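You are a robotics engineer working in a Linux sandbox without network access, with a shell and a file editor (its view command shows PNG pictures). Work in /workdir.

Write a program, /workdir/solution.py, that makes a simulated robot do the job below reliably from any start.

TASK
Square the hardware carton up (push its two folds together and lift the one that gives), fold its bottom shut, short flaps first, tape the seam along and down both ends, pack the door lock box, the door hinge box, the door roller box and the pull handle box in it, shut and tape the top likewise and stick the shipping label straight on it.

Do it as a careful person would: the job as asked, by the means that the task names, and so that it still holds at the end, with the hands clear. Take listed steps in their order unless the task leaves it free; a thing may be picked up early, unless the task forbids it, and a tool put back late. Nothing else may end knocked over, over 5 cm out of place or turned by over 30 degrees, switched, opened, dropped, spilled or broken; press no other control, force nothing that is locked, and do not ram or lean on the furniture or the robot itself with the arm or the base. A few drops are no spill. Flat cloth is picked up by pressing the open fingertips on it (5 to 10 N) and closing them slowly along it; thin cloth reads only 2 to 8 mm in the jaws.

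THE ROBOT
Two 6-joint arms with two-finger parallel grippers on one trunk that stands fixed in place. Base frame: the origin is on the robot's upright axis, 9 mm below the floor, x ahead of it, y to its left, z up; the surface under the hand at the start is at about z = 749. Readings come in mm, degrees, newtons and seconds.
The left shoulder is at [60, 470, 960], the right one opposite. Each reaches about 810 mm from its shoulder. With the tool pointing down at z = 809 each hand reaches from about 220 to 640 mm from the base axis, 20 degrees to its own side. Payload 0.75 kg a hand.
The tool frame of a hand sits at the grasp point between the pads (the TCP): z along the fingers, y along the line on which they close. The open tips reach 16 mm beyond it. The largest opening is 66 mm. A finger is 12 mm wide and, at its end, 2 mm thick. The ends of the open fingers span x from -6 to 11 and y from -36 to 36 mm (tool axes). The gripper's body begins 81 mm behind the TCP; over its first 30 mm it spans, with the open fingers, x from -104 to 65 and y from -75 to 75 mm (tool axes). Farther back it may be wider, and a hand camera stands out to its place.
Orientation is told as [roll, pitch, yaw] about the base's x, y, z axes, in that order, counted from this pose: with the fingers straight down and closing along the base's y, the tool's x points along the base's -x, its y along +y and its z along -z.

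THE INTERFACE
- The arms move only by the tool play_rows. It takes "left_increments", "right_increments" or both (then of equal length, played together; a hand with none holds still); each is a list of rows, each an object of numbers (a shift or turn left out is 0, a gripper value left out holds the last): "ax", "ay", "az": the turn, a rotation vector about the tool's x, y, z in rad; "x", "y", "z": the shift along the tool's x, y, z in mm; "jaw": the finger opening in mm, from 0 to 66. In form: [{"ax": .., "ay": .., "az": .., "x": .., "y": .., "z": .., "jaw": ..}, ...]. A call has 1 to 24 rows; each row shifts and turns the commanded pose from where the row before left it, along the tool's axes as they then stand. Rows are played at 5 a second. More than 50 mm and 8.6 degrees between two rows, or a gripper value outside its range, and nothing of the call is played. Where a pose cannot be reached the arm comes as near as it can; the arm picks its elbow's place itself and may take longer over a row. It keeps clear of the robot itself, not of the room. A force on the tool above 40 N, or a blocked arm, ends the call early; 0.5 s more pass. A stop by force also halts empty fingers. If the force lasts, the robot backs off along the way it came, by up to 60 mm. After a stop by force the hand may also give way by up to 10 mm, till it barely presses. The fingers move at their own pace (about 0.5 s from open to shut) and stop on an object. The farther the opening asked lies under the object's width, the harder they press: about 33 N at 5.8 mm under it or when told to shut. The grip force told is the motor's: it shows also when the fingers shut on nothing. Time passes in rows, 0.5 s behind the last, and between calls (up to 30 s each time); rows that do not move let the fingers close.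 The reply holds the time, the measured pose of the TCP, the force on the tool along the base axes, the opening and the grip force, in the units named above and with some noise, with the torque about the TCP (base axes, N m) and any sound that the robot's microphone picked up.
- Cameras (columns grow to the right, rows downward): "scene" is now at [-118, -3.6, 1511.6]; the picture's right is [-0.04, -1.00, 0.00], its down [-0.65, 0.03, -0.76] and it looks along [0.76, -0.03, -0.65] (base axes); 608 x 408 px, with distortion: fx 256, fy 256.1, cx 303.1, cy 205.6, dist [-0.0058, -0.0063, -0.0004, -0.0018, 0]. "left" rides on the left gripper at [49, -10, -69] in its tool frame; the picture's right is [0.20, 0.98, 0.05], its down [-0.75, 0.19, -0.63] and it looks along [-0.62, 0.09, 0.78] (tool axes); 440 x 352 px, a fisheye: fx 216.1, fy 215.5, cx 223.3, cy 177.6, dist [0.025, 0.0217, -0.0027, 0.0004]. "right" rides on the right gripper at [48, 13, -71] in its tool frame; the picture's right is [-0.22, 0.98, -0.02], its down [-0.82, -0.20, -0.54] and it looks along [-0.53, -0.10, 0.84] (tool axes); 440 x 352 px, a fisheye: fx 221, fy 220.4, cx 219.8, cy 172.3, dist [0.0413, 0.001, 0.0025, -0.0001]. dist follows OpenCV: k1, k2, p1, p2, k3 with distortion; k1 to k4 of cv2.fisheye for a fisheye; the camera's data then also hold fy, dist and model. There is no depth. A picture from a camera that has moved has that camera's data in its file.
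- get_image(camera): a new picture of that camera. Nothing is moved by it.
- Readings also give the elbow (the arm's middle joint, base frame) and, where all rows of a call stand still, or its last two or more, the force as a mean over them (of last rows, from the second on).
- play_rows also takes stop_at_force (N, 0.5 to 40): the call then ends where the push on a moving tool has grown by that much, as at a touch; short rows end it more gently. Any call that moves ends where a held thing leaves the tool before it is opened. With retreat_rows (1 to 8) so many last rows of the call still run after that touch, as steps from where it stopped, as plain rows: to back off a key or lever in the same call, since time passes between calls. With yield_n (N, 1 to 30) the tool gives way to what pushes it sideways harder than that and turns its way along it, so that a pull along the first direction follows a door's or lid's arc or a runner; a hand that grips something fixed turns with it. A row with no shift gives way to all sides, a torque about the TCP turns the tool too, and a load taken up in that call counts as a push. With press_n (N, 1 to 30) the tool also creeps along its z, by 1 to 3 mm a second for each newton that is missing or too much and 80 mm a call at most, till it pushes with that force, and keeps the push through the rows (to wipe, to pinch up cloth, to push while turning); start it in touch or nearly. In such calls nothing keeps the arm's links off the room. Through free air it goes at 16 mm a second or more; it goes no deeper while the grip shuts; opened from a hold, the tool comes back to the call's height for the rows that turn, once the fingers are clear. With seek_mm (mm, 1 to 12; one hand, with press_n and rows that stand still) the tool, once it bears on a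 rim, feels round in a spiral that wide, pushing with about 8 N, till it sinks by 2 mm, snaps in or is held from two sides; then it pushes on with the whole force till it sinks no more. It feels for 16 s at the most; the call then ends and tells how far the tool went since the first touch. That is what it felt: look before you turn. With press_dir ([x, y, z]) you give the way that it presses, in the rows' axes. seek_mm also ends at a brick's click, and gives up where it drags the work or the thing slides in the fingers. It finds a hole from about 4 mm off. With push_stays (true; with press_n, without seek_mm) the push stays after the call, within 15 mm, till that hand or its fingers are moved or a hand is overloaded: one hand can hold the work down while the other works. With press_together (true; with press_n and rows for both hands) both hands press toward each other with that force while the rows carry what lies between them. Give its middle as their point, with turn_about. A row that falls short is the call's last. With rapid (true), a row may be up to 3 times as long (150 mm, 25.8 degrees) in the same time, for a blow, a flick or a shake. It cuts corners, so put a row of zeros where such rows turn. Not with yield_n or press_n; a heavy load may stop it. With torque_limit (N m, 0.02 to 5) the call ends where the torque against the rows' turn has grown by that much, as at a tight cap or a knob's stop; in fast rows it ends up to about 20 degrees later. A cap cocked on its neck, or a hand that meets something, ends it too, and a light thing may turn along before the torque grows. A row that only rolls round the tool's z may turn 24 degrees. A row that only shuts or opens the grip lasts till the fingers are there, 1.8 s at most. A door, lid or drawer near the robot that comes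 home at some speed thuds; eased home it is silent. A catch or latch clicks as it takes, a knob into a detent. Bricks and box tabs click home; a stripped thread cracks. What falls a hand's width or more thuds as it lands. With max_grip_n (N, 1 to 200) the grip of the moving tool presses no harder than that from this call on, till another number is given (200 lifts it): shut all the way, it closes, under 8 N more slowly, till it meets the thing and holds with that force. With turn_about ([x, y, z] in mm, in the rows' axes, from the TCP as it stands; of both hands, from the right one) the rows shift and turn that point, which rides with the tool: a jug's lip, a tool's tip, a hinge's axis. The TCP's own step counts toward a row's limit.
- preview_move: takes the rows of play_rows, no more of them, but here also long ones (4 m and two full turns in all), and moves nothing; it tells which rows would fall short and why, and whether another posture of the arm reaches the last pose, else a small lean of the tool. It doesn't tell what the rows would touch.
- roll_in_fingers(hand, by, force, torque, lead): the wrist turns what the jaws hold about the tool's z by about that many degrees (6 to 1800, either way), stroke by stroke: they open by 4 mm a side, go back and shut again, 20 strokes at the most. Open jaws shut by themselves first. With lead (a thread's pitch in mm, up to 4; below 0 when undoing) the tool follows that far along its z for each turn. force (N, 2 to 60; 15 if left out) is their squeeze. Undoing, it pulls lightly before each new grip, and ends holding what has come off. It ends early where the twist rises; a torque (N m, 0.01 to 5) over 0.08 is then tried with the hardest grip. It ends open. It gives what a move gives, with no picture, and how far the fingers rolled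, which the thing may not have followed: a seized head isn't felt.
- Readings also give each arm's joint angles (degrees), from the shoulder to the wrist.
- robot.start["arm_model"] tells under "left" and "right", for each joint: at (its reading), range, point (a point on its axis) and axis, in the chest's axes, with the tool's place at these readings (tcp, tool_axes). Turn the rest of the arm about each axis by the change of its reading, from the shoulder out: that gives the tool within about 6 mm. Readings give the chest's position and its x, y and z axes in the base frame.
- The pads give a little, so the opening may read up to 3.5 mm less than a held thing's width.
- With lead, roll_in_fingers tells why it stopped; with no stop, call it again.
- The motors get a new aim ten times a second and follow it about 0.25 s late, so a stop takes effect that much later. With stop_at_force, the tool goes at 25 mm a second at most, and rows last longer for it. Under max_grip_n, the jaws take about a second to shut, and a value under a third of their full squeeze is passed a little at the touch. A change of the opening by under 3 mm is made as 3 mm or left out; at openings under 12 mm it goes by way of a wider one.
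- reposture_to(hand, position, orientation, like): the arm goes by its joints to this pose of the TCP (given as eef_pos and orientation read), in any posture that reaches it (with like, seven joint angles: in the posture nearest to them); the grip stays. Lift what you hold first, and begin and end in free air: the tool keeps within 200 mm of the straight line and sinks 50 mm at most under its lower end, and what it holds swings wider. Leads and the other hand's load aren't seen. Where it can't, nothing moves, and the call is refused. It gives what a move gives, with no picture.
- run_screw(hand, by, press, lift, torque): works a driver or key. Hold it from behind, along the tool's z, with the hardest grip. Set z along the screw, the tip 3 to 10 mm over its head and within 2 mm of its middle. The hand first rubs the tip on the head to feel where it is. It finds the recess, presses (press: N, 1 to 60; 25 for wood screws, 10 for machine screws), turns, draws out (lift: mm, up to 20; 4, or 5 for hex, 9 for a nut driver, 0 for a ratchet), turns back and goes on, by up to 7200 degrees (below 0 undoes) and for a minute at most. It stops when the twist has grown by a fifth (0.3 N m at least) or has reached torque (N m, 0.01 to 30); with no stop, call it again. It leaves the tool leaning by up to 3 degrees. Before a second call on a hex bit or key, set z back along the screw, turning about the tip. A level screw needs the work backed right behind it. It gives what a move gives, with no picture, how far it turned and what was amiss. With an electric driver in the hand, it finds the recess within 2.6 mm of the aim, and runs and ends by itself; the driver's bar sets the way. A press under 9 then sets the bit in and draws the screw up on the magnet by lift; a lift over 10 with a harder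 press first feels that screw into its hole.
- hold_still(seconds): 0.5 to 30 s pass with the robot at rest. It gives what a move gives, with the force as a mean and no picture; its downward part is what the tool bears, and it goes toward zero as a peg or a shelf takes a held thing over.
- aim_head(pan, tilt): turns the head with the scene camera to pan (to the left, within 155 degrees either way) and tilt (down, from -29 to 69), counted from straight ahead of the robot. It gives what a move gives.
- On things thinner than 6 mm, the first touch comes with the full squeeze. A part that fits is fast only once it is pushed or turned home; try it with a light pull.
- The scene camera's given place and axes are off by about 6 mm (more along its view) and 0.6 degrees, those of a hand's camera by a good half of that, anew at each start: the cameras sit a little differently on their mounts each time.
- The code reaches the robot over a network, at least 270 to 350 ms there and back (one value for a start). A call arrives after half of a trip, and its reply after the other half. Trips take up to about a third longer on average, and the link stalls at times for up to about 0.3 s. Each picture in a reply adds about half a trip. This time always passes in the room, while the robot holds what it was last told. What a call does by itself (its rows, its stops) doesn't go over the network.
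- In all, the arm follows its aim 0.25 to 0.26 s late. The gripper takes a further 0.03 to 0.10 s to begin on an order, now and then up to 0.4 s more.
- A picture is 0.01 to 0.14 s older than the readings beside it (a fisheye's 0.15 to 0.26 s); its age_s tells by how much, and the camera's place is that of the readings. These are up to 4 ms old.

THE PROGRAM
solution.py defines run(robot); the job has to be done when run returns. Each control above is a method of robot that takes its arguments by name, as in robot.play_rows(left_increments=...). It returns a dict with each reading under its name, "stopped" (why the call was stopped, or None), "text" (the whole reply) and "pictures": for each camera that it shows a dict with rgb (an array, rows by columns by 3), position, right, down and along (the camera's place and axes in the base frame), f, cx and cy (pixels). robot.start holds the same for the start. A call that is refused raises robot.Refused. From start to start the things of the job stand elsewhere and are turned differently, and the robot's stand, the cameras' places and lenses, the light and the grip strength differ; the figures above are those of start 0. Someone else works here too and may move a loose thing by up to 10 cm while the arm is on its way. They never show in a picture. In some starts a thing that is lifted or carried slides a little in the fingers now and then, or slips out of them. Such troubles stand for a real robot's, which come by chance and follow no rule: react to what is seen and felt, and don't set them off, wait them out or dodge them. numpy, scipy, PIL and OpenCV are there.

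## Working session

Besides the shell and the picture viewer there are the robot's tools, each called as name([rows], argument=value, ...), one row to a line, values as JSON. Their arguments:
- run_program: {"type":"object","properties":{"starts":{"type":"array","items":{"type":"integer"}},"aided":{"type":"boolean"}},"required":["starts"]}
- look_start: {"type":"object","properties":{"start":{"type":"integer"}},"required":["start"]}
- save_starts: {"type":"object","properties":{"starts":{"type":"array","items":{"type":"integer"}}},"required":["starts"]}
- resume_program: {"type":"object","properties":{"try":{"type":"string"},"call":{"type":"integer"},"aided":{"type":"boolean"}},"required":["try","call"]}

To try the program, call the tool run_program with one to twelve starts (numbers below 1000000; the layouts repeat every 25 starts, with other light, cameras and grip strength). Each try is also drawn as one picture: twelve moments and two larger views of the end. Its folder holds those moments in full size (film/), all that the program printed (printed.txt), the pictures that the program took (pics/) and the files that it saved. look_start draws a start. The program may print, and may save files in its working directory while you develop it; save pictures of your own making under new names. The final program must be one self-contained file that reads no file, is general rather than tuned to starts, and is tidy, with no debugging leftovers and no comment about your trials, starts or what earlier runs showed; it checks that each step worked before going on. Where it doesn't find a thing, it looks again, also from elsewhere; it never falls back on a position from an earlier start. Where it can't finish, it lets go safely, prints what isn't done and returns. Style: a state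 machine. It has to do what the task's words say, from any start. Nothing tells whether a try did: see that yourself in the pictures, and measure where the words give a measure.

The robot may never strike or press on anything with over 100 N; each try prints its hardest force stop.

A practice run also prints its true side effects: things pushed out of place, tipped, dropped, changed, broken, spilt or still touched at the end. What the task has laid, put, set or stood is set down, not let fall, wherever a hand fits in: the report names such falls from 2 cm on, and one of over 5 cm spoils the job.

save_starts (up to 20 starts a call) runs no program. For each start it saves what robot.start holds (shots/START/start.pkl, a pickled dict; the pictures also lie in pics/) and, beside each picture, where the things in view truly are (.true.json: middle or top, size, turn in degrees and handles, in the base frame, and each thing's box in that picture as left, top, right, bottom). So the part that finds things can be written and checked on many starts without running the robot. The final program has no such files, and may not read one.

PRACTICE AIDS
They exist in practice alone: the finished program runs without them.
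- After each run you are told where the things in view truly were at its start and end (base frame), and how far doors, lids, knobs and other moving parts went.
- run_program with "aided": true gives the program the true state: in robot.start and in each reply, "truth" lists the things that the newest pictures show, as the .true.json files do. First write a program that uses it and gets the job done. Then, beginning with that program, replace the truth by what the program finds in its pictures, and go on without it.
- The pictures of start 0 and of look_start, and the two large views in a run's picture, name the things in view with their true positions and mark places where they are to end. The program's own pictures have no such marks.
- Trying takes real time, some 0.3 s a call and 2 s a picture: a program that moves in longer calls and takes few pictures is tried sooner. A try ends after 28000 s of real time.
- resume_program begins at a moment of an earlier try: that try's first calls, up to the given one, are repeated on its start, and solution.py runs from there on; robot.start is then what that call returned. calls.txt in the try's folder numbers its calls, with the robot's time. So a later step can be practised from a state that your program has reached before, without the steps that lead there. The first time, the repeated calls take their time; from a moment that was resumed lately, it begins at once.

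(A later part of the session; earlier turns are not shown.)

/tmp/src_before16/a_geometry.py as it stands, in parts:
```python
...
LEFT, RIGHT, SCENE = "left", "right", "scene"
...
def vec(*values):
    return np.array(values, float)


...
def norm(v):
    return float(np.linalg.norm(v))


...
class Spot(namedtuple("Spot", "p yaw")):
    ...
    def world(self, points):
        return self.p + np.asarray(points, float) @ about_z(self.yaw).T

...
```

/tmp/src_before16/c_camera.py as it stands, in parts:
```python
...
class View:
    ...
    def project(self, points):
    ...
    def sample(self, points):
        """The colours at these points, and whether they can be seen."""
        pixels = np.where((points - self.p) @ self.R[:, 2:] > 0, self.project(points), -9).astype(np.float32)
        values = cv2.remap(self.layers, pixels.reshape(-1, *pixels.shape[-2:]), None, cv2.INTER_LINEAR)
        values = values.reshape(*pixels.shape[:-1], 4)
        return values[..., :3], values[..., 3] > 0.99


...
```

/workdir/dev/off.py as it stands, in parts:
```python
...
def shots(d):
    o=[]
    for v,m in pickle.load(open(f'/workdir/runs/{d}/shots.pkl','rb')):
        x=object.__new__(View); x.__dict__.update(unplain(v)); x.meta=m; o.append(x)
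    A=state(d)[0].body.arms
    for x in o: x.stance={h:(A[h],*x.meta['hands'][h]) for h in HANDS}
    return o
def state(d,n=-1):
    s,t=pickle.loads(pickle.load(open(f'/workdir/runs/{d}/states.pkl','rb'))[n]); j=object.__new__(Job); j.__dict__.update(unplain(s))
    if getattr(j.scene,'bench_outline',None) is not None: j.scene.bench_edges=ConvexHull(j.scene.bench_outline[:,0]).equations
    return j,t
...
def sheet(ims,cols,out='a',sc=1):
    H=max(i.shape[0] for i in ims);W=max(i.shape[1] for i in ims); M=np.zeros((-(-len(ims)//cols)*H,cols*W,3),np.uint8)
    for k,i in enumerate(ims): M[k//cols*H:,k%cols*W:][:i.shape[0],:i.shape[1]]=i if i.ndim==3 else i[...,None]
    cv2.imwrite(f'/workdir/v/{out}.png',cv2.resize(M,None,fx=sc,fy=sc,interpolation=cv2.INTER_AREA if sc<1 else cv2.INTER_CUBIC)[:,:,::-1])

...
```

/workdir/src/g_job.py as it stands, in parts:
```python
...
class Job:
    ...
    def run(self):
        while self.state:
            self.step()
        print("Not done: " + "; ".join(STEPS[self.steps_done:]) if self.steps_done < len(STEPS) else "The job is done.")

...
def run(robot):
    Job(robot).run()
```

View /workdir/v/a.png

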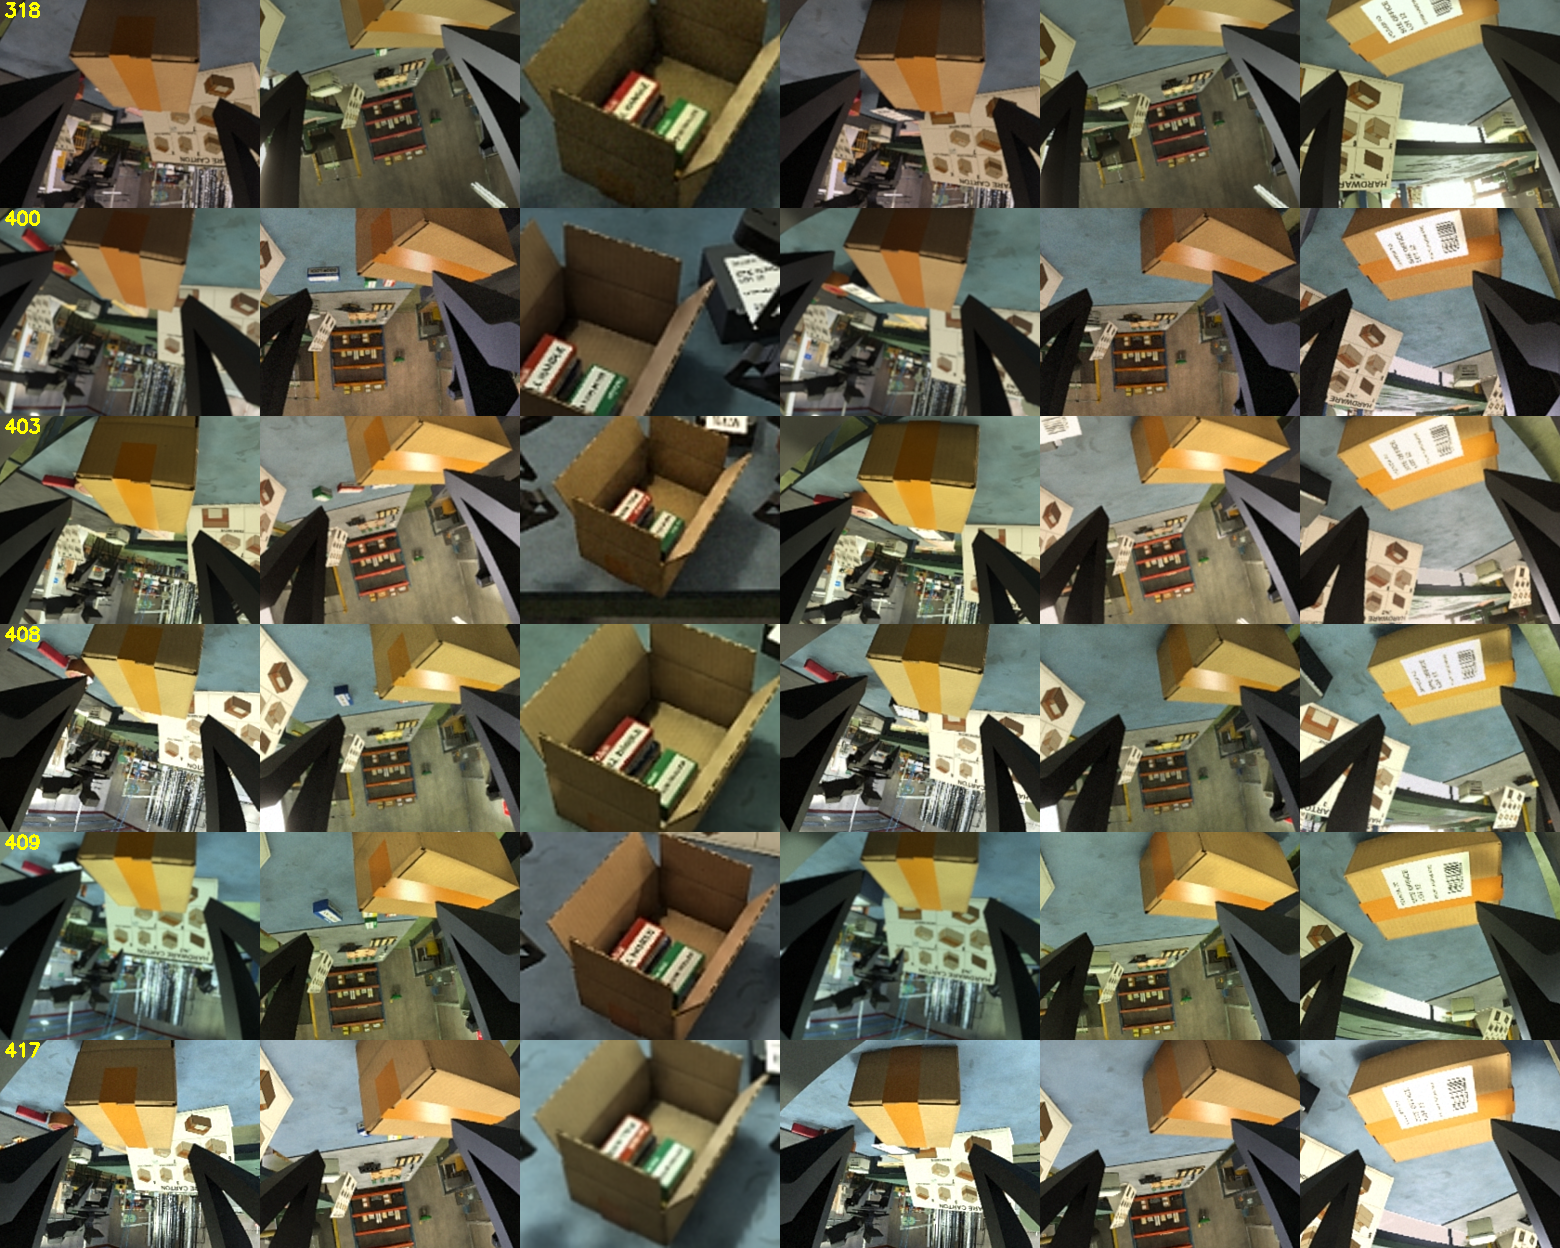

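View /workdir/v/b.png

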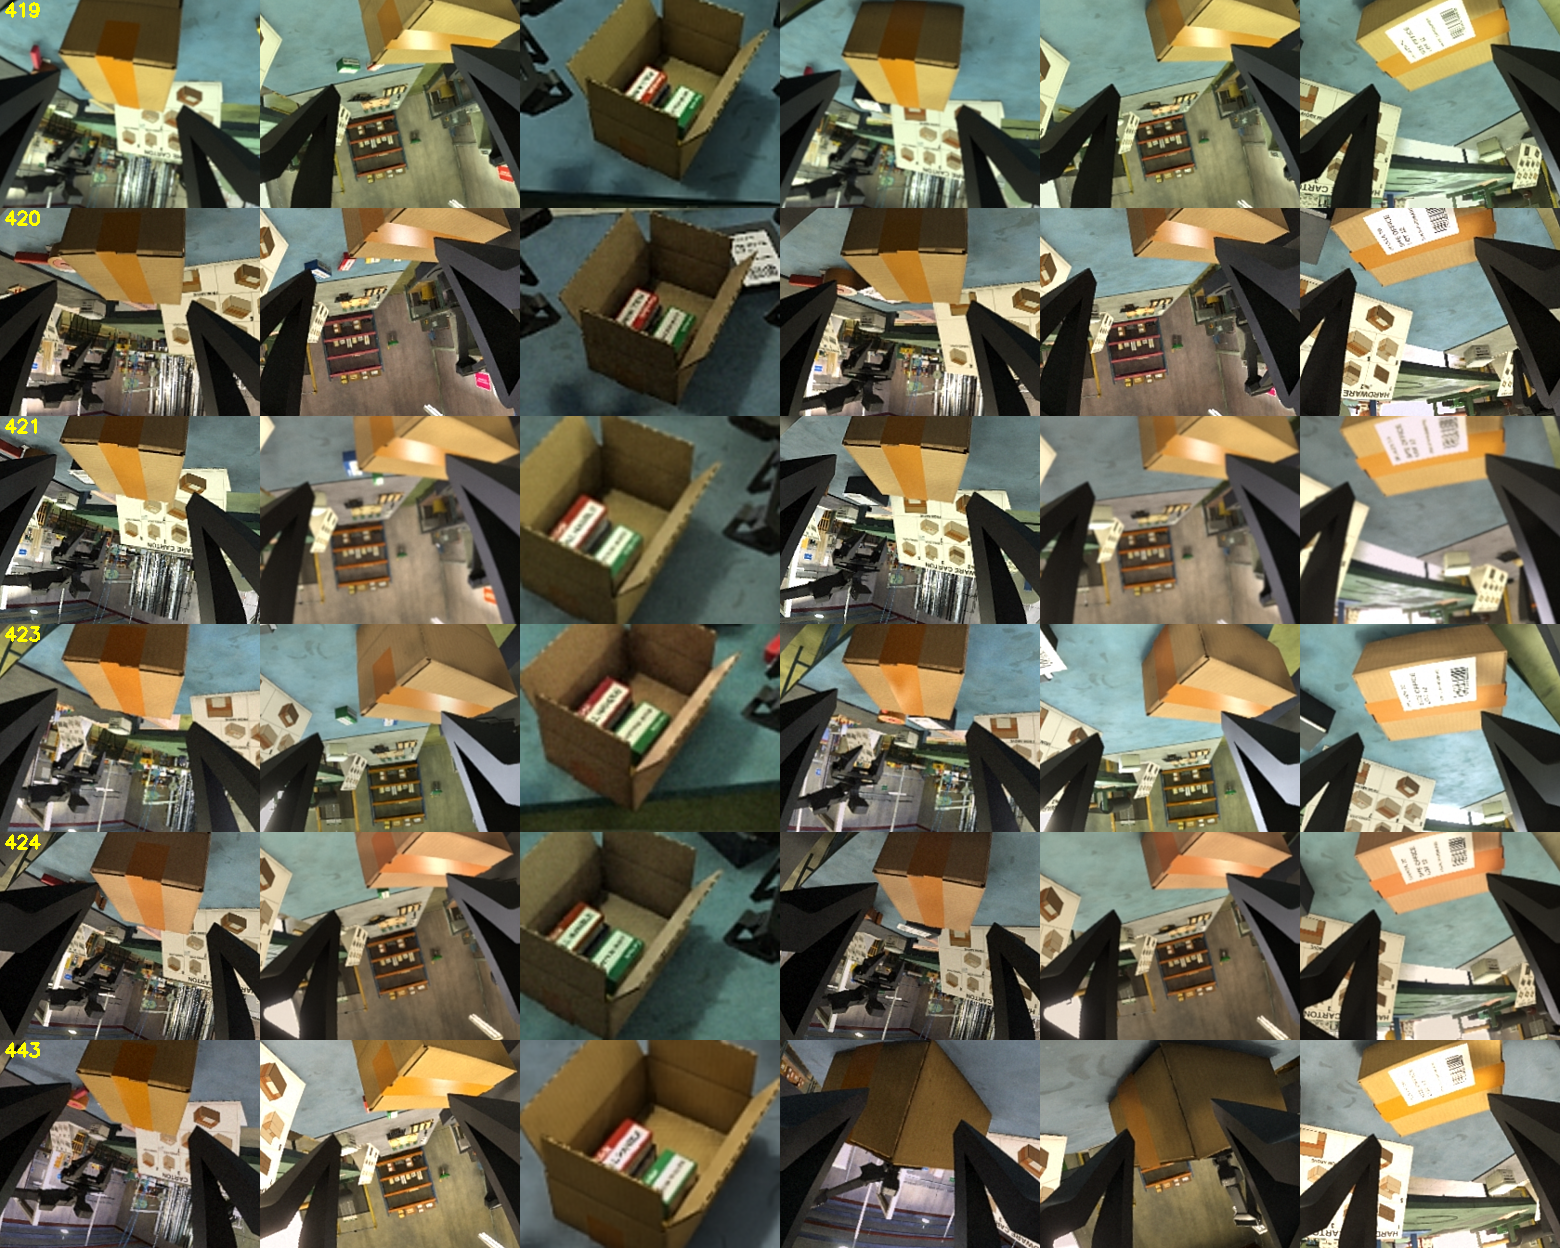

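```bash
cd /workdir && for d in runs/*; do [ -f $d/solution.py ] && echo "$(basename $d | cut -c1-3) $(grep -m1 -o '^BOXES = {"[a-z ]*"' $d/solution.py)"; done | uniq -f1; grep -n -A22 "^def lowering" src/f_paths.py; grep -n -A8 "^def gripping" src/f_paths.py; awk '/== pack/{p=1} /== fold_short/{p=0} p' runs/133_start222/log.txt | cut -c1-170 | head -70
```

```text
003 
058 BOXES = {"door hinge box"
134 
136 BOXES = {"door hinge box"
315:def lowering(carton, box, lateral, base, depth):
316-    """Takes a box down into the carton. The hand leans toward the middle to clear the flaps."""
317-    lean = math.copysign(6 if base else 14, lateral)
318-    tilt = from_rotvec(lean * carton.x)
319-    inner = math.copysign(box.width / 2, lateral)
320-    tips = (carton.at(STACK_X, lateral - inner, 2 * CARD - SHUT_END + base)
321-            + tilt @ (inner * carton.y + (box.height - depth) * UP))
322-    down = tip_at(tips, tilt @ pointing(carton.yaw, 90))
323-    return [tip_at(carton.at(STACK_X, 0, OPEN_END + 45), from_rotvec(-12 * carton.x) @ pointing(carton.yaw, 90)),
324-            tip_at(carton.at(STACK_X, lateral / 2, 85), from_rotvec(lean / 2 * carton.x) @ pointing(carton.yaw, 90)),
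325-            down.shifted(45 * UP), down.shifted(10 * UP, speed=50), down]
326-
327-
328-def held_corners(box, depth):
329-    return [vec(x * box.length, y * box.width, TIP + box.height - depth) for x in (-0.5, 0.5) for y in (-0.5, 0.5)]
330-
331-
332-def together(steps):
333-    """Turns a list of steps, each with aims for some hands, into a path for each hand."""
334-    return {hand: [step.get(hand) for step in steps] for hand in HANDS if any(hand in step for step in steps)}
335-
336-
337-def joined(stages):
310:def gripping(box, R, depth, jaw, back=0, **more):
311-    """The fingertips are `depth` below the top of the box, either side of it."""
312-    return tip_at(box.spot.at(0, 0, box.height - depth) - back * R[:, 2], R, jaw, **more)
313-
314-
315-def lowering(carton, box, lateral, base, depth):
316-    """Takes a box down into the carton. The hand leans toward the middle to clear the flaps."""
317-    lean = math.copysign(6 if base else 14, lateral)
318-    tilt = from_rotvec(lean * carton.x)
 == pack @284 t=647
 #285 |l 421,373,831  (sl117)  {box 3,2 -0°}
 #288 |l 421,373,759 e0,3,-2 g52.2
 #289 |l 422,372,831 g52.2  [hinge 422,368,831 y-91 t0]
 #290 |l 364,-6,969 f12,-17,2 g52.2  [hinge 368,-8,970 y-30 t12]  (sr119)  {carton 1,0 1° s0 4,-30,2,-23}
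 #293 |l 347,-31,788 e1,-1,4 g52.2  [hinge 350,-34,790 y-30 t14]
 #294 |l 345,-29,773 g52.2  [hinge 348,-32,774 y-30 t13]
 #295 |l 362,-3,965  [hinge 347,-34,767 y-31 t4]
 == pack @295 t=673
 #296 |l 418,514,837 e0,3,-1  (sl121)  {box 0,2 0°}
 #299 |l 413,514,766 e-3,3,-2  [lock 340,518,763 y-95 t0]
 #300 |l 419,514,840 e2,3,2
 >> Setback in pack: the door lock box is not between the fingers
 #301 |l 421,515,843 e2,1,3
 #302 |l 420,515,871
 #303 |l 419,515,951
 #304 |l 360,509,998 e-1,2,2
 #306 |r 367,-286,1014
 #307 |r 365,-311,1045
 #308 |r 363,-330,1119
 #309 |r 314,-340,1145
 == pack @310 t=702
 #311 |l 301,500,960  (sl123)  {box 1,2 -1°}
 #314 |l 341,519,837  (sl125)  {box 0,3 -0°}
 #317 |l 339,521,766 g54.3
 #318 |l 341,521,836 g54.3  [lock 341,519,833 y-95 t0]
 #319 |l 358,-6,966 e-3,-3,-2 f11,-17,0 g54.3  [lock 360,-9,963 y150 t12]  (sr127)  {carton 1,1 2° s0 4,-30,3,-23}
 #322 |l 377,24,794 e1,2,2 g54.3  [lock 379,23,791 y150 t13]
 #323 |l 376,26,779 e0,3,-2 g54.3  [lock 378,25,777 y150 t14]
 #324 |l 362,-2,965  [lock 380,27,771 y151 t0]
 == pack @324 t=734
 #325 |l 519,357,840  (sl129)  {box 2,2 0°}
 #328 |l 519,358,768 g47.7
 #329 |l 520,356,839 g47.7  [roller 521,352,835 y-90 t0]
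 #330 |l 358,-6,970 e-4,-3,2 f10,-16,3 g47.7  [roller 361,-9,967 y-29 t12]  [roller 361,-9,963 y-29 t12]  (sr131)  {carton 1,2 1° s0 4,-30,3,-23}
 #333 |l 347,-36,826 e2,-3,6 g47.7  [roller 349,-38,823 y-29 t6]
 #334 |l 345,-33,811 g47.7  [roller 347,-35,808 y-29 t6]
 #335 |l 362,-4,966  [roller 349,-37,803 y-29 t4]
 == pack @335 t=760
 #336 |l 318,355,829 e-1,4,0  (sl133)  {box 1,2 0°}
 #339 |l 319,351,757 g43.8
 #340 |l 321,351,829 g43.8  [handle 320,348,831 y-90 t1]
 #341 |l 361,-6,975 e-1,-2,7 f8,-12,2 g43.8  [handle 363,-7,977 y-30 t12]  (sr135)  {carton 2,1 2° s0 3,-30,4,-23}
 #344 |l 378,23,822 e-1,-2,6 g43.8  [handle 380,21,824 y-30 t6]
 #345 |l 378,24,806 g43.8  [handle 380,22,808 y-30 t7]
 #346 |l 363,-5,965 e1,0,-3  [handle 380,23,805 y-30 t0]
 == pack @346 t=787
```

```bash
cd /workdir && cat > /tmp/lf.py <<'E'
exec(open('/workdir/dev/off.py').read())
ims=[]
for r in ('133_start222','133_start215'):
    s=state(r)[0].scene; X,H=np.meshgrid(np.arange(-211,211,.55),np.arange(265,0,-.5)); P=s.leaflet.spot.world(np.stack([X,0.543*H-90,H],-1).reshape(-1,3)).reshape(*X.shape,3)
    V=[v for v in shots(r) if v.camera!=SCENE and v.meta['state'] in('calibrate','slide_flat','make_room') and v.sample(P[::20,::20])[1].mean()>.85]
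    v=min(V,key=lambda v:norm(v.p-P.mean((0,1)))); ims.append(cv2.remap(v.rgb,v.project(P).astype(np.float32),None,cv2.INTER_CUBIC))
sheet(ims,2)
E
python3 /tmp/lf.py
```

```text
(no output)
```

View /workdir/v/a.png

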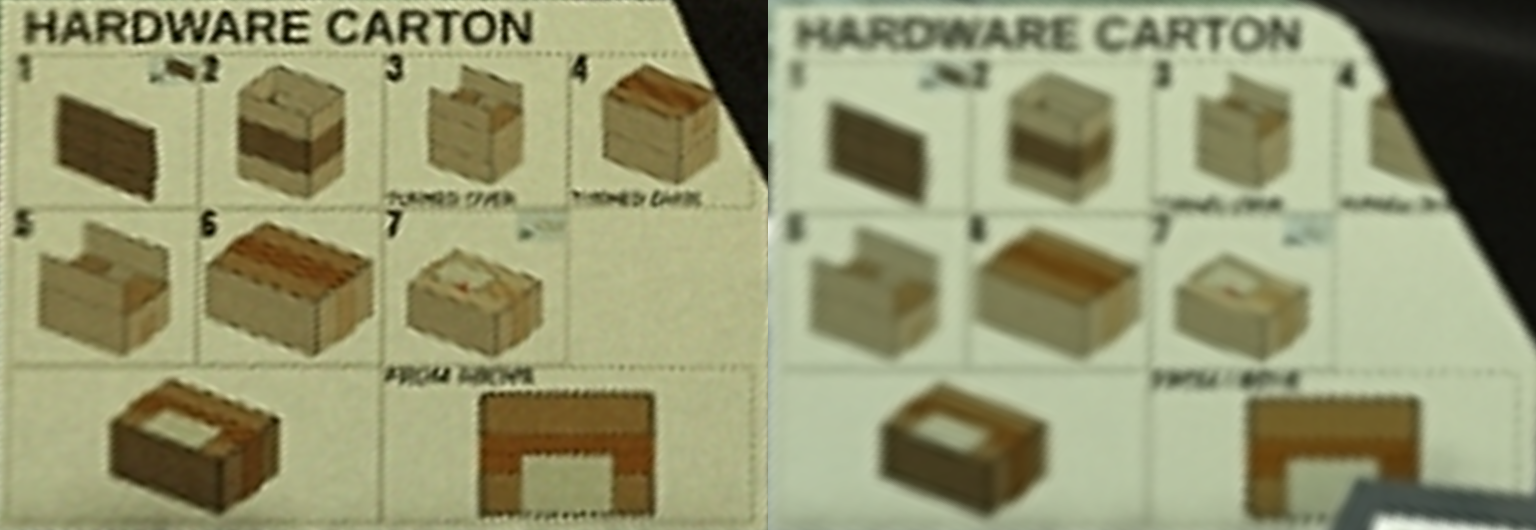

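```bash
cd /workdir && ./ed d <<'E'
BOXES = {"door hinge box": ("yellow", vec(86, 50, 30)), "door lock box": ("blue", vec(112, 52, 36)),
=>
BOXES = {"door lock box": ("blue", vec(112, 52, 36)), "door hinge box": ("yellow", vec(86, 50, 30)),
====
STACK_X, STACK_Y = -30, 36 
=>
STACK_X, STACK_Y = -30, 38 
E
./ed g <<'E'
{-STACK_Y: 0, STACK_Y: 0}
=>
{STACK_Y: 0, -STACK_Y: 0}
E
./ed f <<'E'
6 if base else 14
=>
7 if base else 14
E
cat > dev/x_pack.py <<'E'
def extra(job):
    job.stacks = {STACK_Y: 0, -STACK_Y: 0}; job.run()
E
grep -m1 "== pack" runs/133_start2{15,20,22}/log.txt; n=$(grep -m1 "== pack" runs/133_start215/log.txt | sed 's/.*@\([0-9]*\).*/\1/'); ./mk resume=133_start215:$n until=fold_short_flaps extra=x_pack away
```

```text
runs/133_start215/log.txt: == pack @271 t=612
runs/133_start220/log.txt: == pack @273 t=626
runs/133_start222/log.txt: == pack @284 t=647
```

resume_program(try="133_start215", call=271, aided=true)

```text
start 215: the program ran to its end; ended at 723 s after 45 calls; force stops 0; side effects: none; picture: runs/141_start215/film.png
truly, at the start (base frame, mm): hardware carton middle [409.0, -17.0, 742.0], turned -93.0 degrees; door lock box middle [533.0, 213.0, 758.0], turned -46.0 degrees; hardware carton inside top [365.0, -15.0, 818.0], turned -93.0 degrees; door hinge box middle [650.0, -86.0, 755.0], turned -104.0 degrees; door roller box middle [548.0, 345.0, 759.0], turned -171.0 degrees; pull handle box middle [418.0, 340.0, 754.0], turned 86.0 degrees; shipping label middle [640.0, -219.0, 815.0], turned -99.0 degrees; hardware carton left wall middle [411.0, 13.0, 748.0], turned to 2.0 degrees (shut 90.0, open 0.0); hardware carton left bottom flap middle [326.0, 17.0, 748.0], turned to 0.0 degrees (shut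 90.0, open 0.0); hardware carton left top flap middle [495.0, 9.0, 748.0], turned to 0.0 degrees (shut 90.0, open 0.0); hardware carton front bottom flap middle [321.0, -13.0, 742.0], turned to 0.0 degrees (shut 90.0, open 0.0); hardware carton front top flap middle [498.0, -21.0, 742.0], turned to 0.0 degrees (shut 90.0, open 0.0); red tape gun middle [554.0, -476.0, 769.0], turned 82.0 degrees
truly, at the end (base frame, mm): hardware carton middle [344.0, -90.0, 792.0], turned 153.0 degrees; pull handle box middle [369.0, 23.0, 797.0], turned 155.0 degrees; shipping label middle [640.0, -219.0, 815.0], turned -99.0 degrees; hardware carton right top flap middle [281.0, 28.0, 877.0], turned to 0.0 degrees (shut 90.0, open 0.0); hardware carton back top flap middle [416.0, 65.0, 877.0], turned to -26.9 degrees (shut 90.0, open 0.0); hardware carton front top flap middle [336.0, -106.0, 877.0], turned to -27.2 degrees (shut 90.0, open 0.0); hardware carton left top flap middle [472.0, -69.0, 877.0], turned to -0.0 degrees (shut 90.0, open 0.0); hardware carton right wall middle [281.0, 28.0, 792.0], turned to 87.4 degrees (shut 90.0, open 0.0); hardware carton back wall middle [408.0, 49.0, 792.0], turned to 92.6 degrees (shut 90.0, open 0.0); hardware carton left wall middle [472.0, -69.0, 792.0], turned to 87.4 degrees (shut 90.0, open 0.0); red tape gun middle [554.0, -462.0, 769.0], turned 79.0 degrees; label feeder middle [666.0, -223.0, 777.0], turned -99.0 degrees
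truly, parts that move: hardware carton left wall turns from 90 (shut) to 0 (open) degrees: 2 at the start, 2 to 135 on the way, 87.4 at the end; hardware carton left bottom flap turns from 90 (shut) to 0 (open) degrees: 0 at the start, 0 to 102.4 on the way, 89.9 at the end; hardware carton left top flap turns from 90 (shut) to 0 (open) degrees: 0 at the start, 0 to 0 on the way, -0 at the end; hardware carton front bottom flap turns from 90 (shut) to 0 (open) degrees: 0 at the start, 0 to 90.3 on the way, 90.2 at the end; hardware carton front top flap turns from 90 (shut) to 0 (open) degrees: 0 at the start, -50.7 to 1 on the way, -27.2 at the end; hardware carton right wall turns from 90 (shut) to 0 (open) degrees: 2 at the start, 2 to 135 on the way, 87.4 at the end; hardware carton right bottom flap turns from 90 (shut) to 0 (open) degrees: -0 at the start, -0 to 144.1 on the way, 89.9 at the end; hardware carton back wall turns from 90 (shut) to 0 (open) degrees: 178 at the start, 45 to 178 on the way, 92.6 at the end
```

```bash
cd /workdir && cut -c1-170 runs/141_start215/log.txt
```

```text
 == pack @271 t=612
 #272 |l 496,448,830  C 377,-20,792 y153 w87   fb=90 lb=90 bt=-27 ft=-27  (sl0)  {box 0,4 -0°}
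 #275 |l 497,449,758 g51.0
 #276 |l 498,449,827 e0,-1,-3 g51.0  [lock 499,446,826 y-90 t0]
 #277 |l 345,-11,966 e-3,-2,3 g51.0   bb=90 rb=90  [lock 348,-13,968 y-25 t13]  (sr2)  {carton -3,-1 1° s0 5,-26,2,-26}
 #280 |l 361,22,785 g51.0  [lock 364,20,787 y-25 t14]
 #281 |l 360,23,769 e-1,2,-4 g51.0  [lock 363,21,771 y-26 t14]
 #282 |l 348,-8,960 e1,0,-3  [lock 365,23,765 y-26 t4]
 == pack @282 t=640
 #283 |l 337,393,823 e-1,3,-2  (sl4)  {box 0,4 0°}
 #286 |l 336,392,753 e-2,2,-2 g49.0
 #287 |l 340,391,825 g49.0  [hinge 340,385,827 y-90 t1]
 #288 |l 345,-10,968 e-2,-2,5 g49.0  [hinge 350,-13,972 y-26 t12]  (sr6)  {carton -3,0 1° s0 5,-26,2,-26}
 #291 |l 332,-38,779 g49.0  [hinge 337,-41,783 y-26 t14]
 #292 |l 332,-37,765 g49.0  [hinge 337,-40,770 y-26 t14]
 #293 |l 346,-8,962  [hinge 337,-42,762 y-27 t4]
 == pack @293 t=667
 #294 |l 548,353,833 e2,6,0  (sl8)  {box -1,2 -1°}
 #297 |l 549,352,762 e2,5,-1 g44.5  [roller 547,350,759 y-171 t0]
 #298 |l 549,351,833 e2,4,0 g44.5  [roller 548,348,830 y-172 t0]
 #299 |l 344,-8,968 e-3,0,5 g44.5  [roller 345,-9,968 y155 t13]  (sr10)  {carton -2,0 1° s0 5,-26,2,-26}
 #302 |l 334,-39,819 e2,0,7 g44.5  [roller 334,-40,818 y155 t8]
 #303 |l 332,-37,803 g44.5  [roller 332,-39,803 y154 t7]
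 #304 |l 346,-8,961  [roller 332,-40,796 y155 t4]
 == pack @304 t=693
 #305 |l 415,346,822  (sl12)  {box -2,4 -0°}
 #308 |l 417,346,750 e0,3,-3 g40.9
 #309 |l 418,346,822 e2,2,-1 g40.9  [handle 419,340,825 y86 t0]
 #310 |l 348,-9,968 e1,-1,5 g40.9  [handle 354,-12,973 y155 t13]  (sr14)  {carton -3,0 1° s0 4,-26,2,-25}
 #313 |l 363,24,811 e1,-1,4 g40.9  [handle 369,20,817 y155 t7]
 #314 |l 362,26,795 g40.9  [handle 367,23,801 y155 t7]
 #315 |l 347,-7,959 e0,0,-4  [handle 369,23,797 y155 t3]
 == pack @315 t=720
 == fold_short_flaps @315 t=720
 == end t=720 cpu=5 mb=169
```

```bash
cd /workdir && sed -n 1,32p src/a_geometry.py; cat src/e_body.py
```

```text
"""Squares up a carton, tapes its bottom, packs four boxes, tapes the top and labels it.

The robot first calibrates its joints and cameras from its own pictures. Things are then found by fitting their
outlines to the pictures, and a state machine (class Job) does the work step by step, checking each step.
Units are mm, degrees and newtons, in the base frame.
"""
import contextlib
import copy
import functools
import itertools
import math
import re
from collections import Counter, namedtuple

import cv2
import numpy as np
from scipy.ndimage import gaussian_filter
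from scipy.spatial import ConvexHull
from scipy.spatial.distance import cdist
from scipy.spatial.transform import Rotation

LEFT, RIGHT, SCENE = "left", "right", "scene"
HANDS, OTHER = (LEFT, RIGHT), {LEFT: RIGHT, RIGHT: LEFT}


# ---------------------------------------------------------------------------------------------------- geometry

def vec(*values):
    return np.array(values, float)


UP = vec(0, 0, 1)

# ------------------------------------------------------------------------------------------------------ motion

class Body:
    """The robot's arms and cameras, in true coordinates."""

    def __init__(self, robot):
        self.robot = robot
        self.readings = dict(robot.start)
        self.sounds = Counter()
        self.arms = {hand: Arm(hand) for hand in HANDS}
        self.mounts = {camera: np.zeros(6) for camera in (*HANDS, SCENE)}
        for hand in HANDS:
            self.restart(hand)

    def call(self, control, **arguments):
        try:
            reply = getattr(self.robot, control)(**arguments)
        except self.robot.Refused as refusal:
            raise Setback(f"{control} was refused: {refusal}") from refusal
        self.readings.update(reply)
        self.sounds.update(word for line in reply["text"].splitlines() if line.startswith("heard")
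                           for word in re.findall(r"\w+", line))
        return reply

    def joints(self, hand):
        arm = self.arms[hand]
        coarse = np.delete(self.readings[f"{hand}_joint angles"], 2) * arm.signs
        R = Rotation.from_euler("xyz", self.readings[f"{hand}_orientation"], degrees=True).as_matrix() @ TOOL_DOWN
        fine = arm.nearest(arm.inverse(vec(*self.readings[f"{hand}_eef_pos"]), R), coarse)
        return coarse if fine is None else fine

    def restart(self, hand):
        """After a stop of either hand the robot commands the poses that it measures."""
        self.arms[hand].start_at(self.joints(hand))

    def reposture(self, hand, q, pose):
        orientation = Rotation.from_matrix(pose[1] @ TOOL_DOWN).as_euler("xyz", degrees=True)
        self.call("reposture_to", hand=hand, position=pose[0].tolist(), orientation=orientation.tolist(),
                  like=np.insert(q * self.arms[hand].signs, 2, 0).tolist())

    def anchor(self, hand):
        """Rows are relative. In free air, this makes the robot's command equal to the one reckoned here."""
        self.reposture(hand, self.arms[hand].q, self.arms[hand].sent)

    def pose(self, hand):
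        return self.arms[hand].pose(self.joints(hand))

    def aim(self, hand):
        return self.arms[hand].pose(self.arms[hand].q)

    def tip(self, hand):
        pose = self.pose(hand)
        return pose.p + TIP * pose.R[:, 2]

    def above_aim(self, hand):
        return self.pose(hand).p[2] - self.aim(hand).p[2]

    def gap(self, hand):
        return self.readings[f"{hand}_finger_gap"]

    def wait(self, seconds):
        self.call("hold_still", seconds=seconds)

    def look(self, *cameras):
        views = []
        for camera in cameras:
            picture = self.call("get_image", camera=camera)["pictures"][camera]
            stance = {hand: (arm, self.joints(hand), self.gap(hand)) for hand, arm in self.arms.items()}
            views.append(View(camera, picture, stance))
            views[-1].place(self.mounts[camera])
        return views

    def play(self, tracks, **options):
        """Plays one list of (joints, wrench, opening) a hand, a row each."""
        count = max(map(len, tracks.values()))
        tracks = {hand: track + track[-1:] * (count - len(track)) for hand, track in tracks.items()}
        for first in range(0, count, 24):
            rows = {f"{hand}_increments": [self.arms[hand].row_to(*step) for step in track[first:first + 24]]
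                    for hand, track in tracks.items()}
            reply = self.call("play_rows", **rows, **options)
            stopped = reply["stopped"] or " ".join(line for line in reply["text"].splitlines() if "out of reach" in line)
            if stopped:
                for hand in HANDS if reply["stopped"] else tracks:
                    self.restart(hand)
                raise (Slip if "left the tool" in stopped else Setback)(stopped)

    def move(self, paths, speed=120, **options):
        """Takes each hand through its aims along straight lines, in step with the other. None waits a step."""
        tracks = {hand: [(self.arms[hand].q, self.arms[hand].wrench, None)] for hand in paths}
        for aims in itertools.zip_longest(*paths.values()):
            legs = {hand: self.arms[hand].within_reach(aim) for hand, aim in zip(paths, aims) if aim}
            count = max(self.arms[hand].rows_needed(tracks[hand][-1][0], aim, speed) for hand, aim in legs.items())
            for hand, track in tracks.items():
                if hand not in legs:
                    track += track[-1:] * count
                    continue
                (q, wrench, _), aim = track[-1], legs[hand]
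                goal = np.zeros(6) if aim.force is None else np.r_[aim.force, 0, 0, 0][:6]
                track += zip(self.arms[hand].line(q, aim, count), np.linspace(wrench, goal, count + 1)[1:], [aim.jaw] * count)
        self.play({hand: track[1:] for hand, track in tracks.items()}, **options)

    def between(self, hand, postures):
        """Postures a row apart that lead from the present one through these. The wrist passes straight in one step."""
        arm, way = self.arms[hand], []
        for a, b in zip([arm.q, *postures], postures):
            poses = [arm.forward(q) for q in np.linspace(a, b, 7)]
            pace = max(max(norm(u[0] - v[0]) / 40, norm(to_rotvec(u[1].T @ v[1])) / 7.6) for u, v in zip(poses, poses[1:]))
            way += list(np.linspace(a, b, math.ceil(max(6 * pace, abs(b - a).max() / 12, 0.5)) + 1)[1:])
        for q in way[:-1]:
            q[4] = math.copysign(max(abs(q[4]), STRAIGHT), q[4])
        return way

    def swing(self, ways, jaw):
        """Takes the arms through these postures. Where a wrist is straight, rows fail, so there the arm goes by its joints."""
        while ways:
            legs = {hand: list(itertools.takewhile(self.arms[hand].bent_alike, way)) for hand, way in ways.items()}
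            self.play({hand: [(q, np.zeros(6), jaw) for q in leg or [self.arms[hand].q]] for hand, leg in legs.items()})
            ways = {hand: way[len(legs[hand]):] for hand, way in ways.items() if len(way) > len(legs[hand])}
            for hand, way in ways.items():
                while len(way) > 1 and abs(way[0][4]) < STRAIGHT:
                    way.pop(0)
                self.reposture(hand, way[0], self.arms[hand].forward(way[0]))
                self.arms[hand].start_at(way.pop(0))
            ways = {hand: way for hand, way in ways.items() if way}

    def posture_for(self, hand, aims):
        """The posture at the first aim that suits the aims after it."""
        arm = self.arms[hand]
        aims = [arm.within_reach(aim) for aim in aims]
        goal = max(arm.postures(aims[0]), default=None, key=lambda q: min(arm.ease(aims, q), 9) - abs(q - arm.q).max() / 45)
        if goal is None or arm.ease(aims, goal) < -12:
            raise Setback(f"the {hand} hand cannot work at {np.round(aims[0].p)}")
        return goal

    def from_other_arm(self, hand, centres, radii):
        other = self.arms[OTHER[hand]]
        other_centres, other_radii = other.spheres(other.q, other.jaw)
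        return ((cdist(other_centres, centres) - radii).T - other_radii).min()

    def route(self, hand, goal, jaw, blocks, carried):
        """A clear way to a posture, which is slower where it is narrow."""
        arm = self.arms[hand]

        def room(q):
            """From the things on the bench, and from the other arm."""
            points = swept([arm.pose(q).but(jaw=jaw)], carried)
            return vec(clearance(points, blocks),
                       min(self.from_other_arm(hand, points, 0), self.from_other_arm(hand, *arm.spheres(q, jaw))))

        ends = [(arm.pose(q).p, room(q) - 3) for q in (arm.q, goal)]

        def spare_room(q):
            """Less room will do near the ends of the way, if they have less."""
            needed = np.min([there + 0.2 * norm(arm.pose(q).p - end) for end, there in ends], axis=0)
            return (room(q) - np.minimum(needed, 20)).min()

        def raised(q, lift, back):
            pose = arm.pose(q)
            lift += (max(end[2] for end, _ in ends) - pose.p[2]) / 2
            return arm.nearest(arm.postures(pose.shifted(lift * UP - back * level(q[0]))), q)

        def way_by(stops):
            way = self.between(hand, [np.clip(q, JOINT_LOW, JOINT_HIGH) for q in stops if q is not None] + [goal])
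            return [q for a, b in zip([arm.q, *way], way)
                    for q in np.linspace(a, b, 2 + sum(room((a + b) / 2).min() < narrow for narrow in (50, 25)))[1:]]

        detours = ([raised(q, lift, back) for q in (arm.q, goal) if lift] for lift, back in
                   ((0, 0), (50, 10), (100, 30), (60, 100), (170, 60), (150, 150), (60, 200), (250, 120)))
        way = first_good(map(way_by, detours), lambda way: min(map(spare_room, way)), 0)
        if min(map(spare_room, way)) < -25:
            raise Setback(f"the {hand} hand has no clear way to {np.round(arm.pose(goal).p)}")
        return way

    def travel(self, paths, blocks, carried=()):
        """Takes one hand after the other through free air to where its path begins. `carried` are points in the tool frame."""
        goals = {hand: self.posture_for(hand, aims) for hand, aims in paths.items()}
        for hand in sorted(paths, key=lambda hand: -self.from_other_arm(hand, *self.arms[hand].spheres(goals[hand], OPEN))):
            jaw = paths[hand][0].jaw
            self.swing({hand: self.route(hand, goals[hand], max(self.arms[hand].jaw, jaw or 0), blocks, carried)}, jaw)
```

```bash
cd /workdir && ./mk final && diff solution.py dev/solution_140.py; grep -c "RESUME\|pickle" solution.py
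```

```text
653c653
< BOXES = {"door lock box": ("blue", vec(112, 52, 36)), "door hinge box": ("yellow", vec(86, 50, 30)),
---
> BOXES = {"door hinge box": ("yellow", vec(86, 50, 30)), "door lock box": ("blue", vec(112, 52, 36)),
655c655
< STACK_X, STACK_Y = -30, 38                              # where the two stacks of boxes stand in the carton
---
> STACK_X, STACK_Y = -30, 36                              # where the two stacks of boxes stand in the carton
1439c1439
<     lean = math.copysign(7 if base else 14, lateral)
---
>     lean = math.copysign(6 if base else 14, lateral)
1558c1558
<         self.stacks = {STACK_Y: 0, -STACK_Y: 0}                 # how high the boxes lie on either side of the seam
---
>         self.stacks = {-STACK_Y: 0, STACK_Y: 0}                 # how high the boxes lie on either side of the seam
0
```

run_program(starts=[501,502,504,505,506,507,510,511,512,513,514,516])

```text
start 501: the program ran to its end; ended at 1208 s after 483 calls; force stops 0; side effects: none; picture: runs/142_start501/film.png
truly, at the start (base frame, mm): hardware carton middle [431.0, 23.0, 748.0], turned -96.0 degrees; door lock box middle [670.0, 123.0, 765.0], turned -58.0 degrees; hardware carton inside top [387.0, 27.0, 825.0], turned -96.0 degrees; door hinge box middle [623.0, 259.0, 762.0], turned 69.0 degrees; door roller box middle [460.0, 313.0, 767.0], turned 51.0 degrees; pull handle box middle [365.0, 274.0, 761.0], turned 90.0 degrees; shipping label middle [521.0, -309.0, 821.0], turned -109.0 degrees; hardware carton left bottom flap middle [349.0, 61.0, 754.0], turned to 0.0 degrees (shut 90.0, open 0.0); hardware carton left wall middle [434.0, 53.0, 754.0], turned to 2.0 degrees (shut 90.0, open 0.0); hardware carton front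 bottom flap middle [343.0, 31.0, 748.0], turned to 0.0 degrees (shut 90.0, open 0.0); hardware carton back bottom flap middle [328.0, -118.0, 757.0], turned to 0.0 degrees (shut 90.0, open 0.0); hardware carton left top flap middle [519.0, 45.0, 754.0], turned to 0.0 degrees (shut 90.0, open 0.0); hardware carton front top flap middle [519.0, 14.0, 748.0], turned to 0.0 degrees (shut 90.0, open 0.0); hardware carton back wall middle [417.0, -126.0, 757.0], turned to 178.0 degrees (shut 90.0, open 0.0); hardware carton back top flap middle [505.0, -135.0, 757.0], turned to 0.0 degrees (shut 90.0, open 0.0)
truly, at the end (base frame, mm): hardware carton middle [328.0, -68.0, 798.0], turned 148.0 degrees; shipping label middle [351.0, -34.0, 851.0], turned -121.0 degrees; red tape gun middle [499.0, -500.0, 775.0], turned 31.0 degrees; label feeder middle [545.0, -318.0, 784.0], turned -109.0 degrees; hardware carton back wall middle [407.0, 64.0, 798.0], turned to 91.7 degrees (shut 90.0, open 0.0); hardware carton front top flap middle [349.0, -36.0, 849.0], turned to 90.3 degrees (shut 90.0, open 0.0); hardware carton right top flap middle [310.0, 35.0, 845.0], turned to 89.9 degrees (shut 90.0, open 0.0); hardware carton back top flap middle [386.0, 32.0, 849.0], turned to 90.2 degrees (shut 90.0, open 0.0); hardware carton left top flap middle [425.0, -40.0, 845.0], turned to 89.9 degrees (shut 90.0, open 0.0); hardware carton right wall middle [277.0, 55.0, 798.0], turned to 88.3 degrees (shut 90.0, open 0.0); hardware carton left wall middle [458.0, -59.0, 798.0], turned to 88.3 degrees (shut 90.0, open 0.0)
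truly, parts that move: hardware carton left bottom flap turns from 90 (shut) to 0 (open) degrees: 0 at the start, 0 to 105.3 on the way, 89.7 at the end; hardware carton left wall turns from 90 (shut) to 0 (open) degrees: 2 at the start, 2 to 134.3 on the way, 88.3 at the end; hardware carton front bottom flap turns from 90 (shut) to 0 (open) degrees: 0 at the start, -1.8 to 90.3 on the way, 90 at the end; hardware carton back bottom flap turns from 90 (shut) to 0 (open) degrees: 0 at the start, -1.9 to 90.3 on the way, 90.2 at the end; hardware carton left top flap turns from 90 (shut) to 0 (open) degrees: 0 at the start, 0 to 142.6 on the way, 89.9 at the end; hardware carton front top flap turns from 90 (shut) to 0 (open) degrees: 0 at the start, -53.4 to 90.3 on the way, 90.3 at the end; hardware carton back wall turns from 90 (shut) to 0 (open) degrees: 178 at the start, 45.7 to 178 on the way, 91.7 at the end; hardware carton back top flap turns from 90 (shut) to 0 (open) degrees: 0 at the start, -51.4 to 90.3 on the way, 90.2 at the end
The label is 0.5 degrees off the seam's line.
The job is done.

start 502: the program ran to its end; ended at 1186 s after 502 calls; force stops 0; side effects: none; picture: runs/142_start502/film.png
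truly, at the start (base frame, mm): hardware carton middle [334.0, -81.0, 742.0], turned -70.0 degrees; door lock box middle [576.0, 182.0, 759.0], turned 140.0 degrees; hardware carton inside top [292.0, -96.0, 819.0], turned -70.0 degrees; door hinge box middle [625.0, 70.0, 756.0], turned -6.0 degrees; door roller box middle [448.0, 276.0, 761.0], turned -110.0 degrees; pull handle box middle [367.0, 143.0, 755.0], turned 104.0 degrees; shipping label middle [567.0, -304.0, 815.0], turned -91.0 degrees; hardware carton left wall middle [324.0, -53.0, 748.0], turned to 2.0 degrees (shut 90.0, open 0.0); hardware carton left bottom flap middle [244.0, -82.0, 748.0], turned to 0.0 degrees (shut 90.0, open 0.0); hardware carton front bottom flap middle [250.0, -111.0, 742.0], turned to 0.0 degrees (shut 90.0, open 0.0); hardware carton back wall middle [385.0, -222.0, 751.0], turned to 178.0 degrees (shut 90.0, open 0.0); hardware carton left top flap middle [403.0, -24.0, 748.0], turned to 0.0 degrees (shut 90.0, open 0.0); hardware carton front top flap middle [417.0, -51.0, 742.0], turned to 0.0 degrees (shut 90.0, open 0.0); hardware carton back bottom flap middle [302.0, -252.0, 751.0], turned to 0.0 degrees (shut 90.0, open 0.0); hardware carton back top flap middle [469.0, -191.0, 751.0], turned to 0.0 degrees (shut 90.0, open 0.0); label feeder middle [593.0, -304.0, 778.0], turned -91.0 degrees
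truly, at the end (base frame, mm): hardware carton middle [356.0, -64.0, 792.0], turned 147.0 degrees; hardware carton inside top [397.0, 1.0, 748.0], turned 147.0 degrees; shipping label middle [381.0, -26.0, 845.0], turned -122.0 degrees; red tape gun middle [363.0, -508.0, 769.0], turned 4.0 degrees; label feeder middle [593.0, -304.0, 778.0], turned -91.0 degrees; hardware carton right top flap middle [338.0, 41.0, 839.0], turned to 89.9 degrees (shut 90.0, open 0.0); hardware carton right wall middle [305.0, 60.0, 792.0], turned to 87.6 degrees (shut 90.0, open 0.0); hardware carton back wall middle [433.0, 69.0, 792.0], turned to 92.4 degrees (shut 90.0, open 0.0); hardware carton back top flap middle [413.0, 36.0, 843.0], turned to 90.2 degrees (shut 90.0, open 0.0); hardware carton front top flap middle [376.0, -32.0, 843.0], turned to 90.3 degrees (shut 90.0, open 0.0)
truly, parts that move: hardware carton left wall turns from 90 (shut) to 0 (open) degrees: 2 at the start, 2 to 134.7 on the way, 87.6 at the end; hardware carton left bottom flap turns from 90 (shut) to 0 (open) degrees: 0 at the start, 0 to 107.5 on the way, 89.7 at the end; hardware carton front bottom flap turns from 90 (shut) to 0 (open) degrees: 0 at the start, -0.4 to 90.3 on the way, 90 at the end; hardware carton back wall turns from 90 (shut) to 0 (open) degrees: 178 at the start, 45.3 to 178 on the way, 92.4 at the end; hardware carton left top flap turns from 90 (shut) to 0 (open) degrees: 0 at the start, 0 to 145.6 on the way, 90 at the end; hardware carton front top flap turns from 90 (shut) to 0 (open) degrees: 0 at the start, -52.3 to 90.3 on the way, 90.3 at the end; hardware carton back bottom flap turns from 90 (shut) to 0 (open) degrees: 0 at the start, -1.4 to 90.3 on the way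, 90 at the end; hardware carton back top flap turns from 90 (shut) to 0 (open) degrees: 0 at the start, -49.5 to 90.3 on the way, 90.2 at the end
Setback in make_room: the door lock box is not between the fingers
The label is 0.0 degrees off the seam's line.
The job is done.

start 504: the program ran to its end; ended at 1043 s after 430 calls; force stops 0; side effects: none; picture: runs/142_start504/film.png
truly, at the start (base frame, mm): door lock box middle [569.0, 319.0, 766.0], turned 121.0 degrees; hardware carton inside top [402.0, -36.0, 826.0], turned -117.0 degrees; door hinge box middle [648.0, 151.0, 763.0], turned 168.0 degrees; door roller box middle [347.0, 186.0, 767.0], turned -6.0 degrees; pull handle box middle [414.0, 334.0, 762.0], turned -121.0 degrees; shipping label middle [566.0, -314.0, 823.0], turned -70.0 degrees; hardware carton back bottom flap middle [296.0, -150.0, 758.0], turned to 0.0 degrees (shut 90.0, open 0.0); hardware carton back wall middle [375.0, -190.0, 758.0], turned to 178.0 degrees (shut 90.0, open 0.0); hardware carton left bottom flap middle [380.0, 9.0, 756.0], turned to 0.0 degrees (shut 90.0, open 0.0); hardware carton front bottom flap middle [363.0, -16.0, 749.0], turned to 0.0 degrees (shut 90.0, open 0.0); hardware carton left wall middle [456.0, -29.0, 756.0], turned to 2.0 degrees (shut 90.0, open 0.0); hardware carton back top flap middle [455.0, -229.0, 758.0], turned to 0.0 degrees (shut 90.0, open 0.0); hardware carton front top flap middle [522.0, -95.0, 749.0], turned to 0.0 degrees (shut 90.0, open 0.0); hardware carton left top flap middle [532.0, -67.0, 756.0], turned to 0.0 degrees (shut 90.0, open 0.0)
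truly, at the end (base frame, mm): hardware carton middle [333.0, -66.0, 800.0], turned 149.0 degrees; shipping label middle [353.0, -27.0, 852.0], turned -119.0 degrees; red tape gun middle [555.0, -502.0, 777.0], turned 28.0 degrees; label feeder middle [591.0, -305.0, 785.0], turned -70.0 degrees; hardware carton back wall middle [407.0, 68.0, 800.0], turned to 92.5 degrees (shut 90.0, open 0.0); hardware carton right top flap middle [312.0, 38.0, 847.0], turned to 89.9 degrees (shut 90.0, open 0.0); hardware carton front top flap middle [352.0, -34.0, 850.0], turned to 90.2 degrees (shut 90.0, open 0.0); hardware carton back top flap middle [387.0, 35.0, 850.0], turned to 90.2 degrees (shut 90.0, open 0.0); hardware carton right wall middle [279.0, 56.0, 800.0], turned to 87.5 degrees (shut 90.0, open 0.0); hardware carton left top flap middle [428.0, -36.0, 847.0], turned to 89.9 degrees (shut 90.0, open 0.0)
truly, parts that move: hardware carton back bottom flap turns from 90 (shut) to 0 (open) degrees: 0 at the start, -0.8 to 90.3 on the way, 90.2 at the end; hardware carton back wall turns from 90 (shut) to 0 (open) degrees: 178 at the start, 45 to 178 on the way, 92.5 at the end; hardware carton left bottom flap turns from 90 (shut) to 0 (open) degrees: 0 at the start, 0 to 101.7 on the way, 89.7 at the end; hardware carton front bottom flap turns from 90 (shut) to 0 (open) degrees: 0 at the start, 0 to 90.3 on the way, 90 at the end; hardware carton left wall turns from 90 (shut) to 0 (open) degrees: 2 at the start, 2 to 135 on the way, 87.5 at the end; hardware carton back top flap turns from 90 (shut) to 0 (open) degrees: 0 at the start, -52.3 to 90.3 on the way, 90.2 at the end; hardware carton front top flap turns from 90 (shut) to 0 (open) degrees: 0 at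 the start, -51.3 to 90.3 on the way, 90.2 at the end; hardware carton left top flap turns from 90 (shut) to 0 (open) degrees: 0 at the start, 0 to 146.3 on the way, 89.9 at the end
The label is 1.0 degrees off the seam's line.
The job is done.

start 505: the program ran to its end; ended at 1104 s after 461 calls; force stops 0; side effects: none; picture: runs/142_start505/film.png
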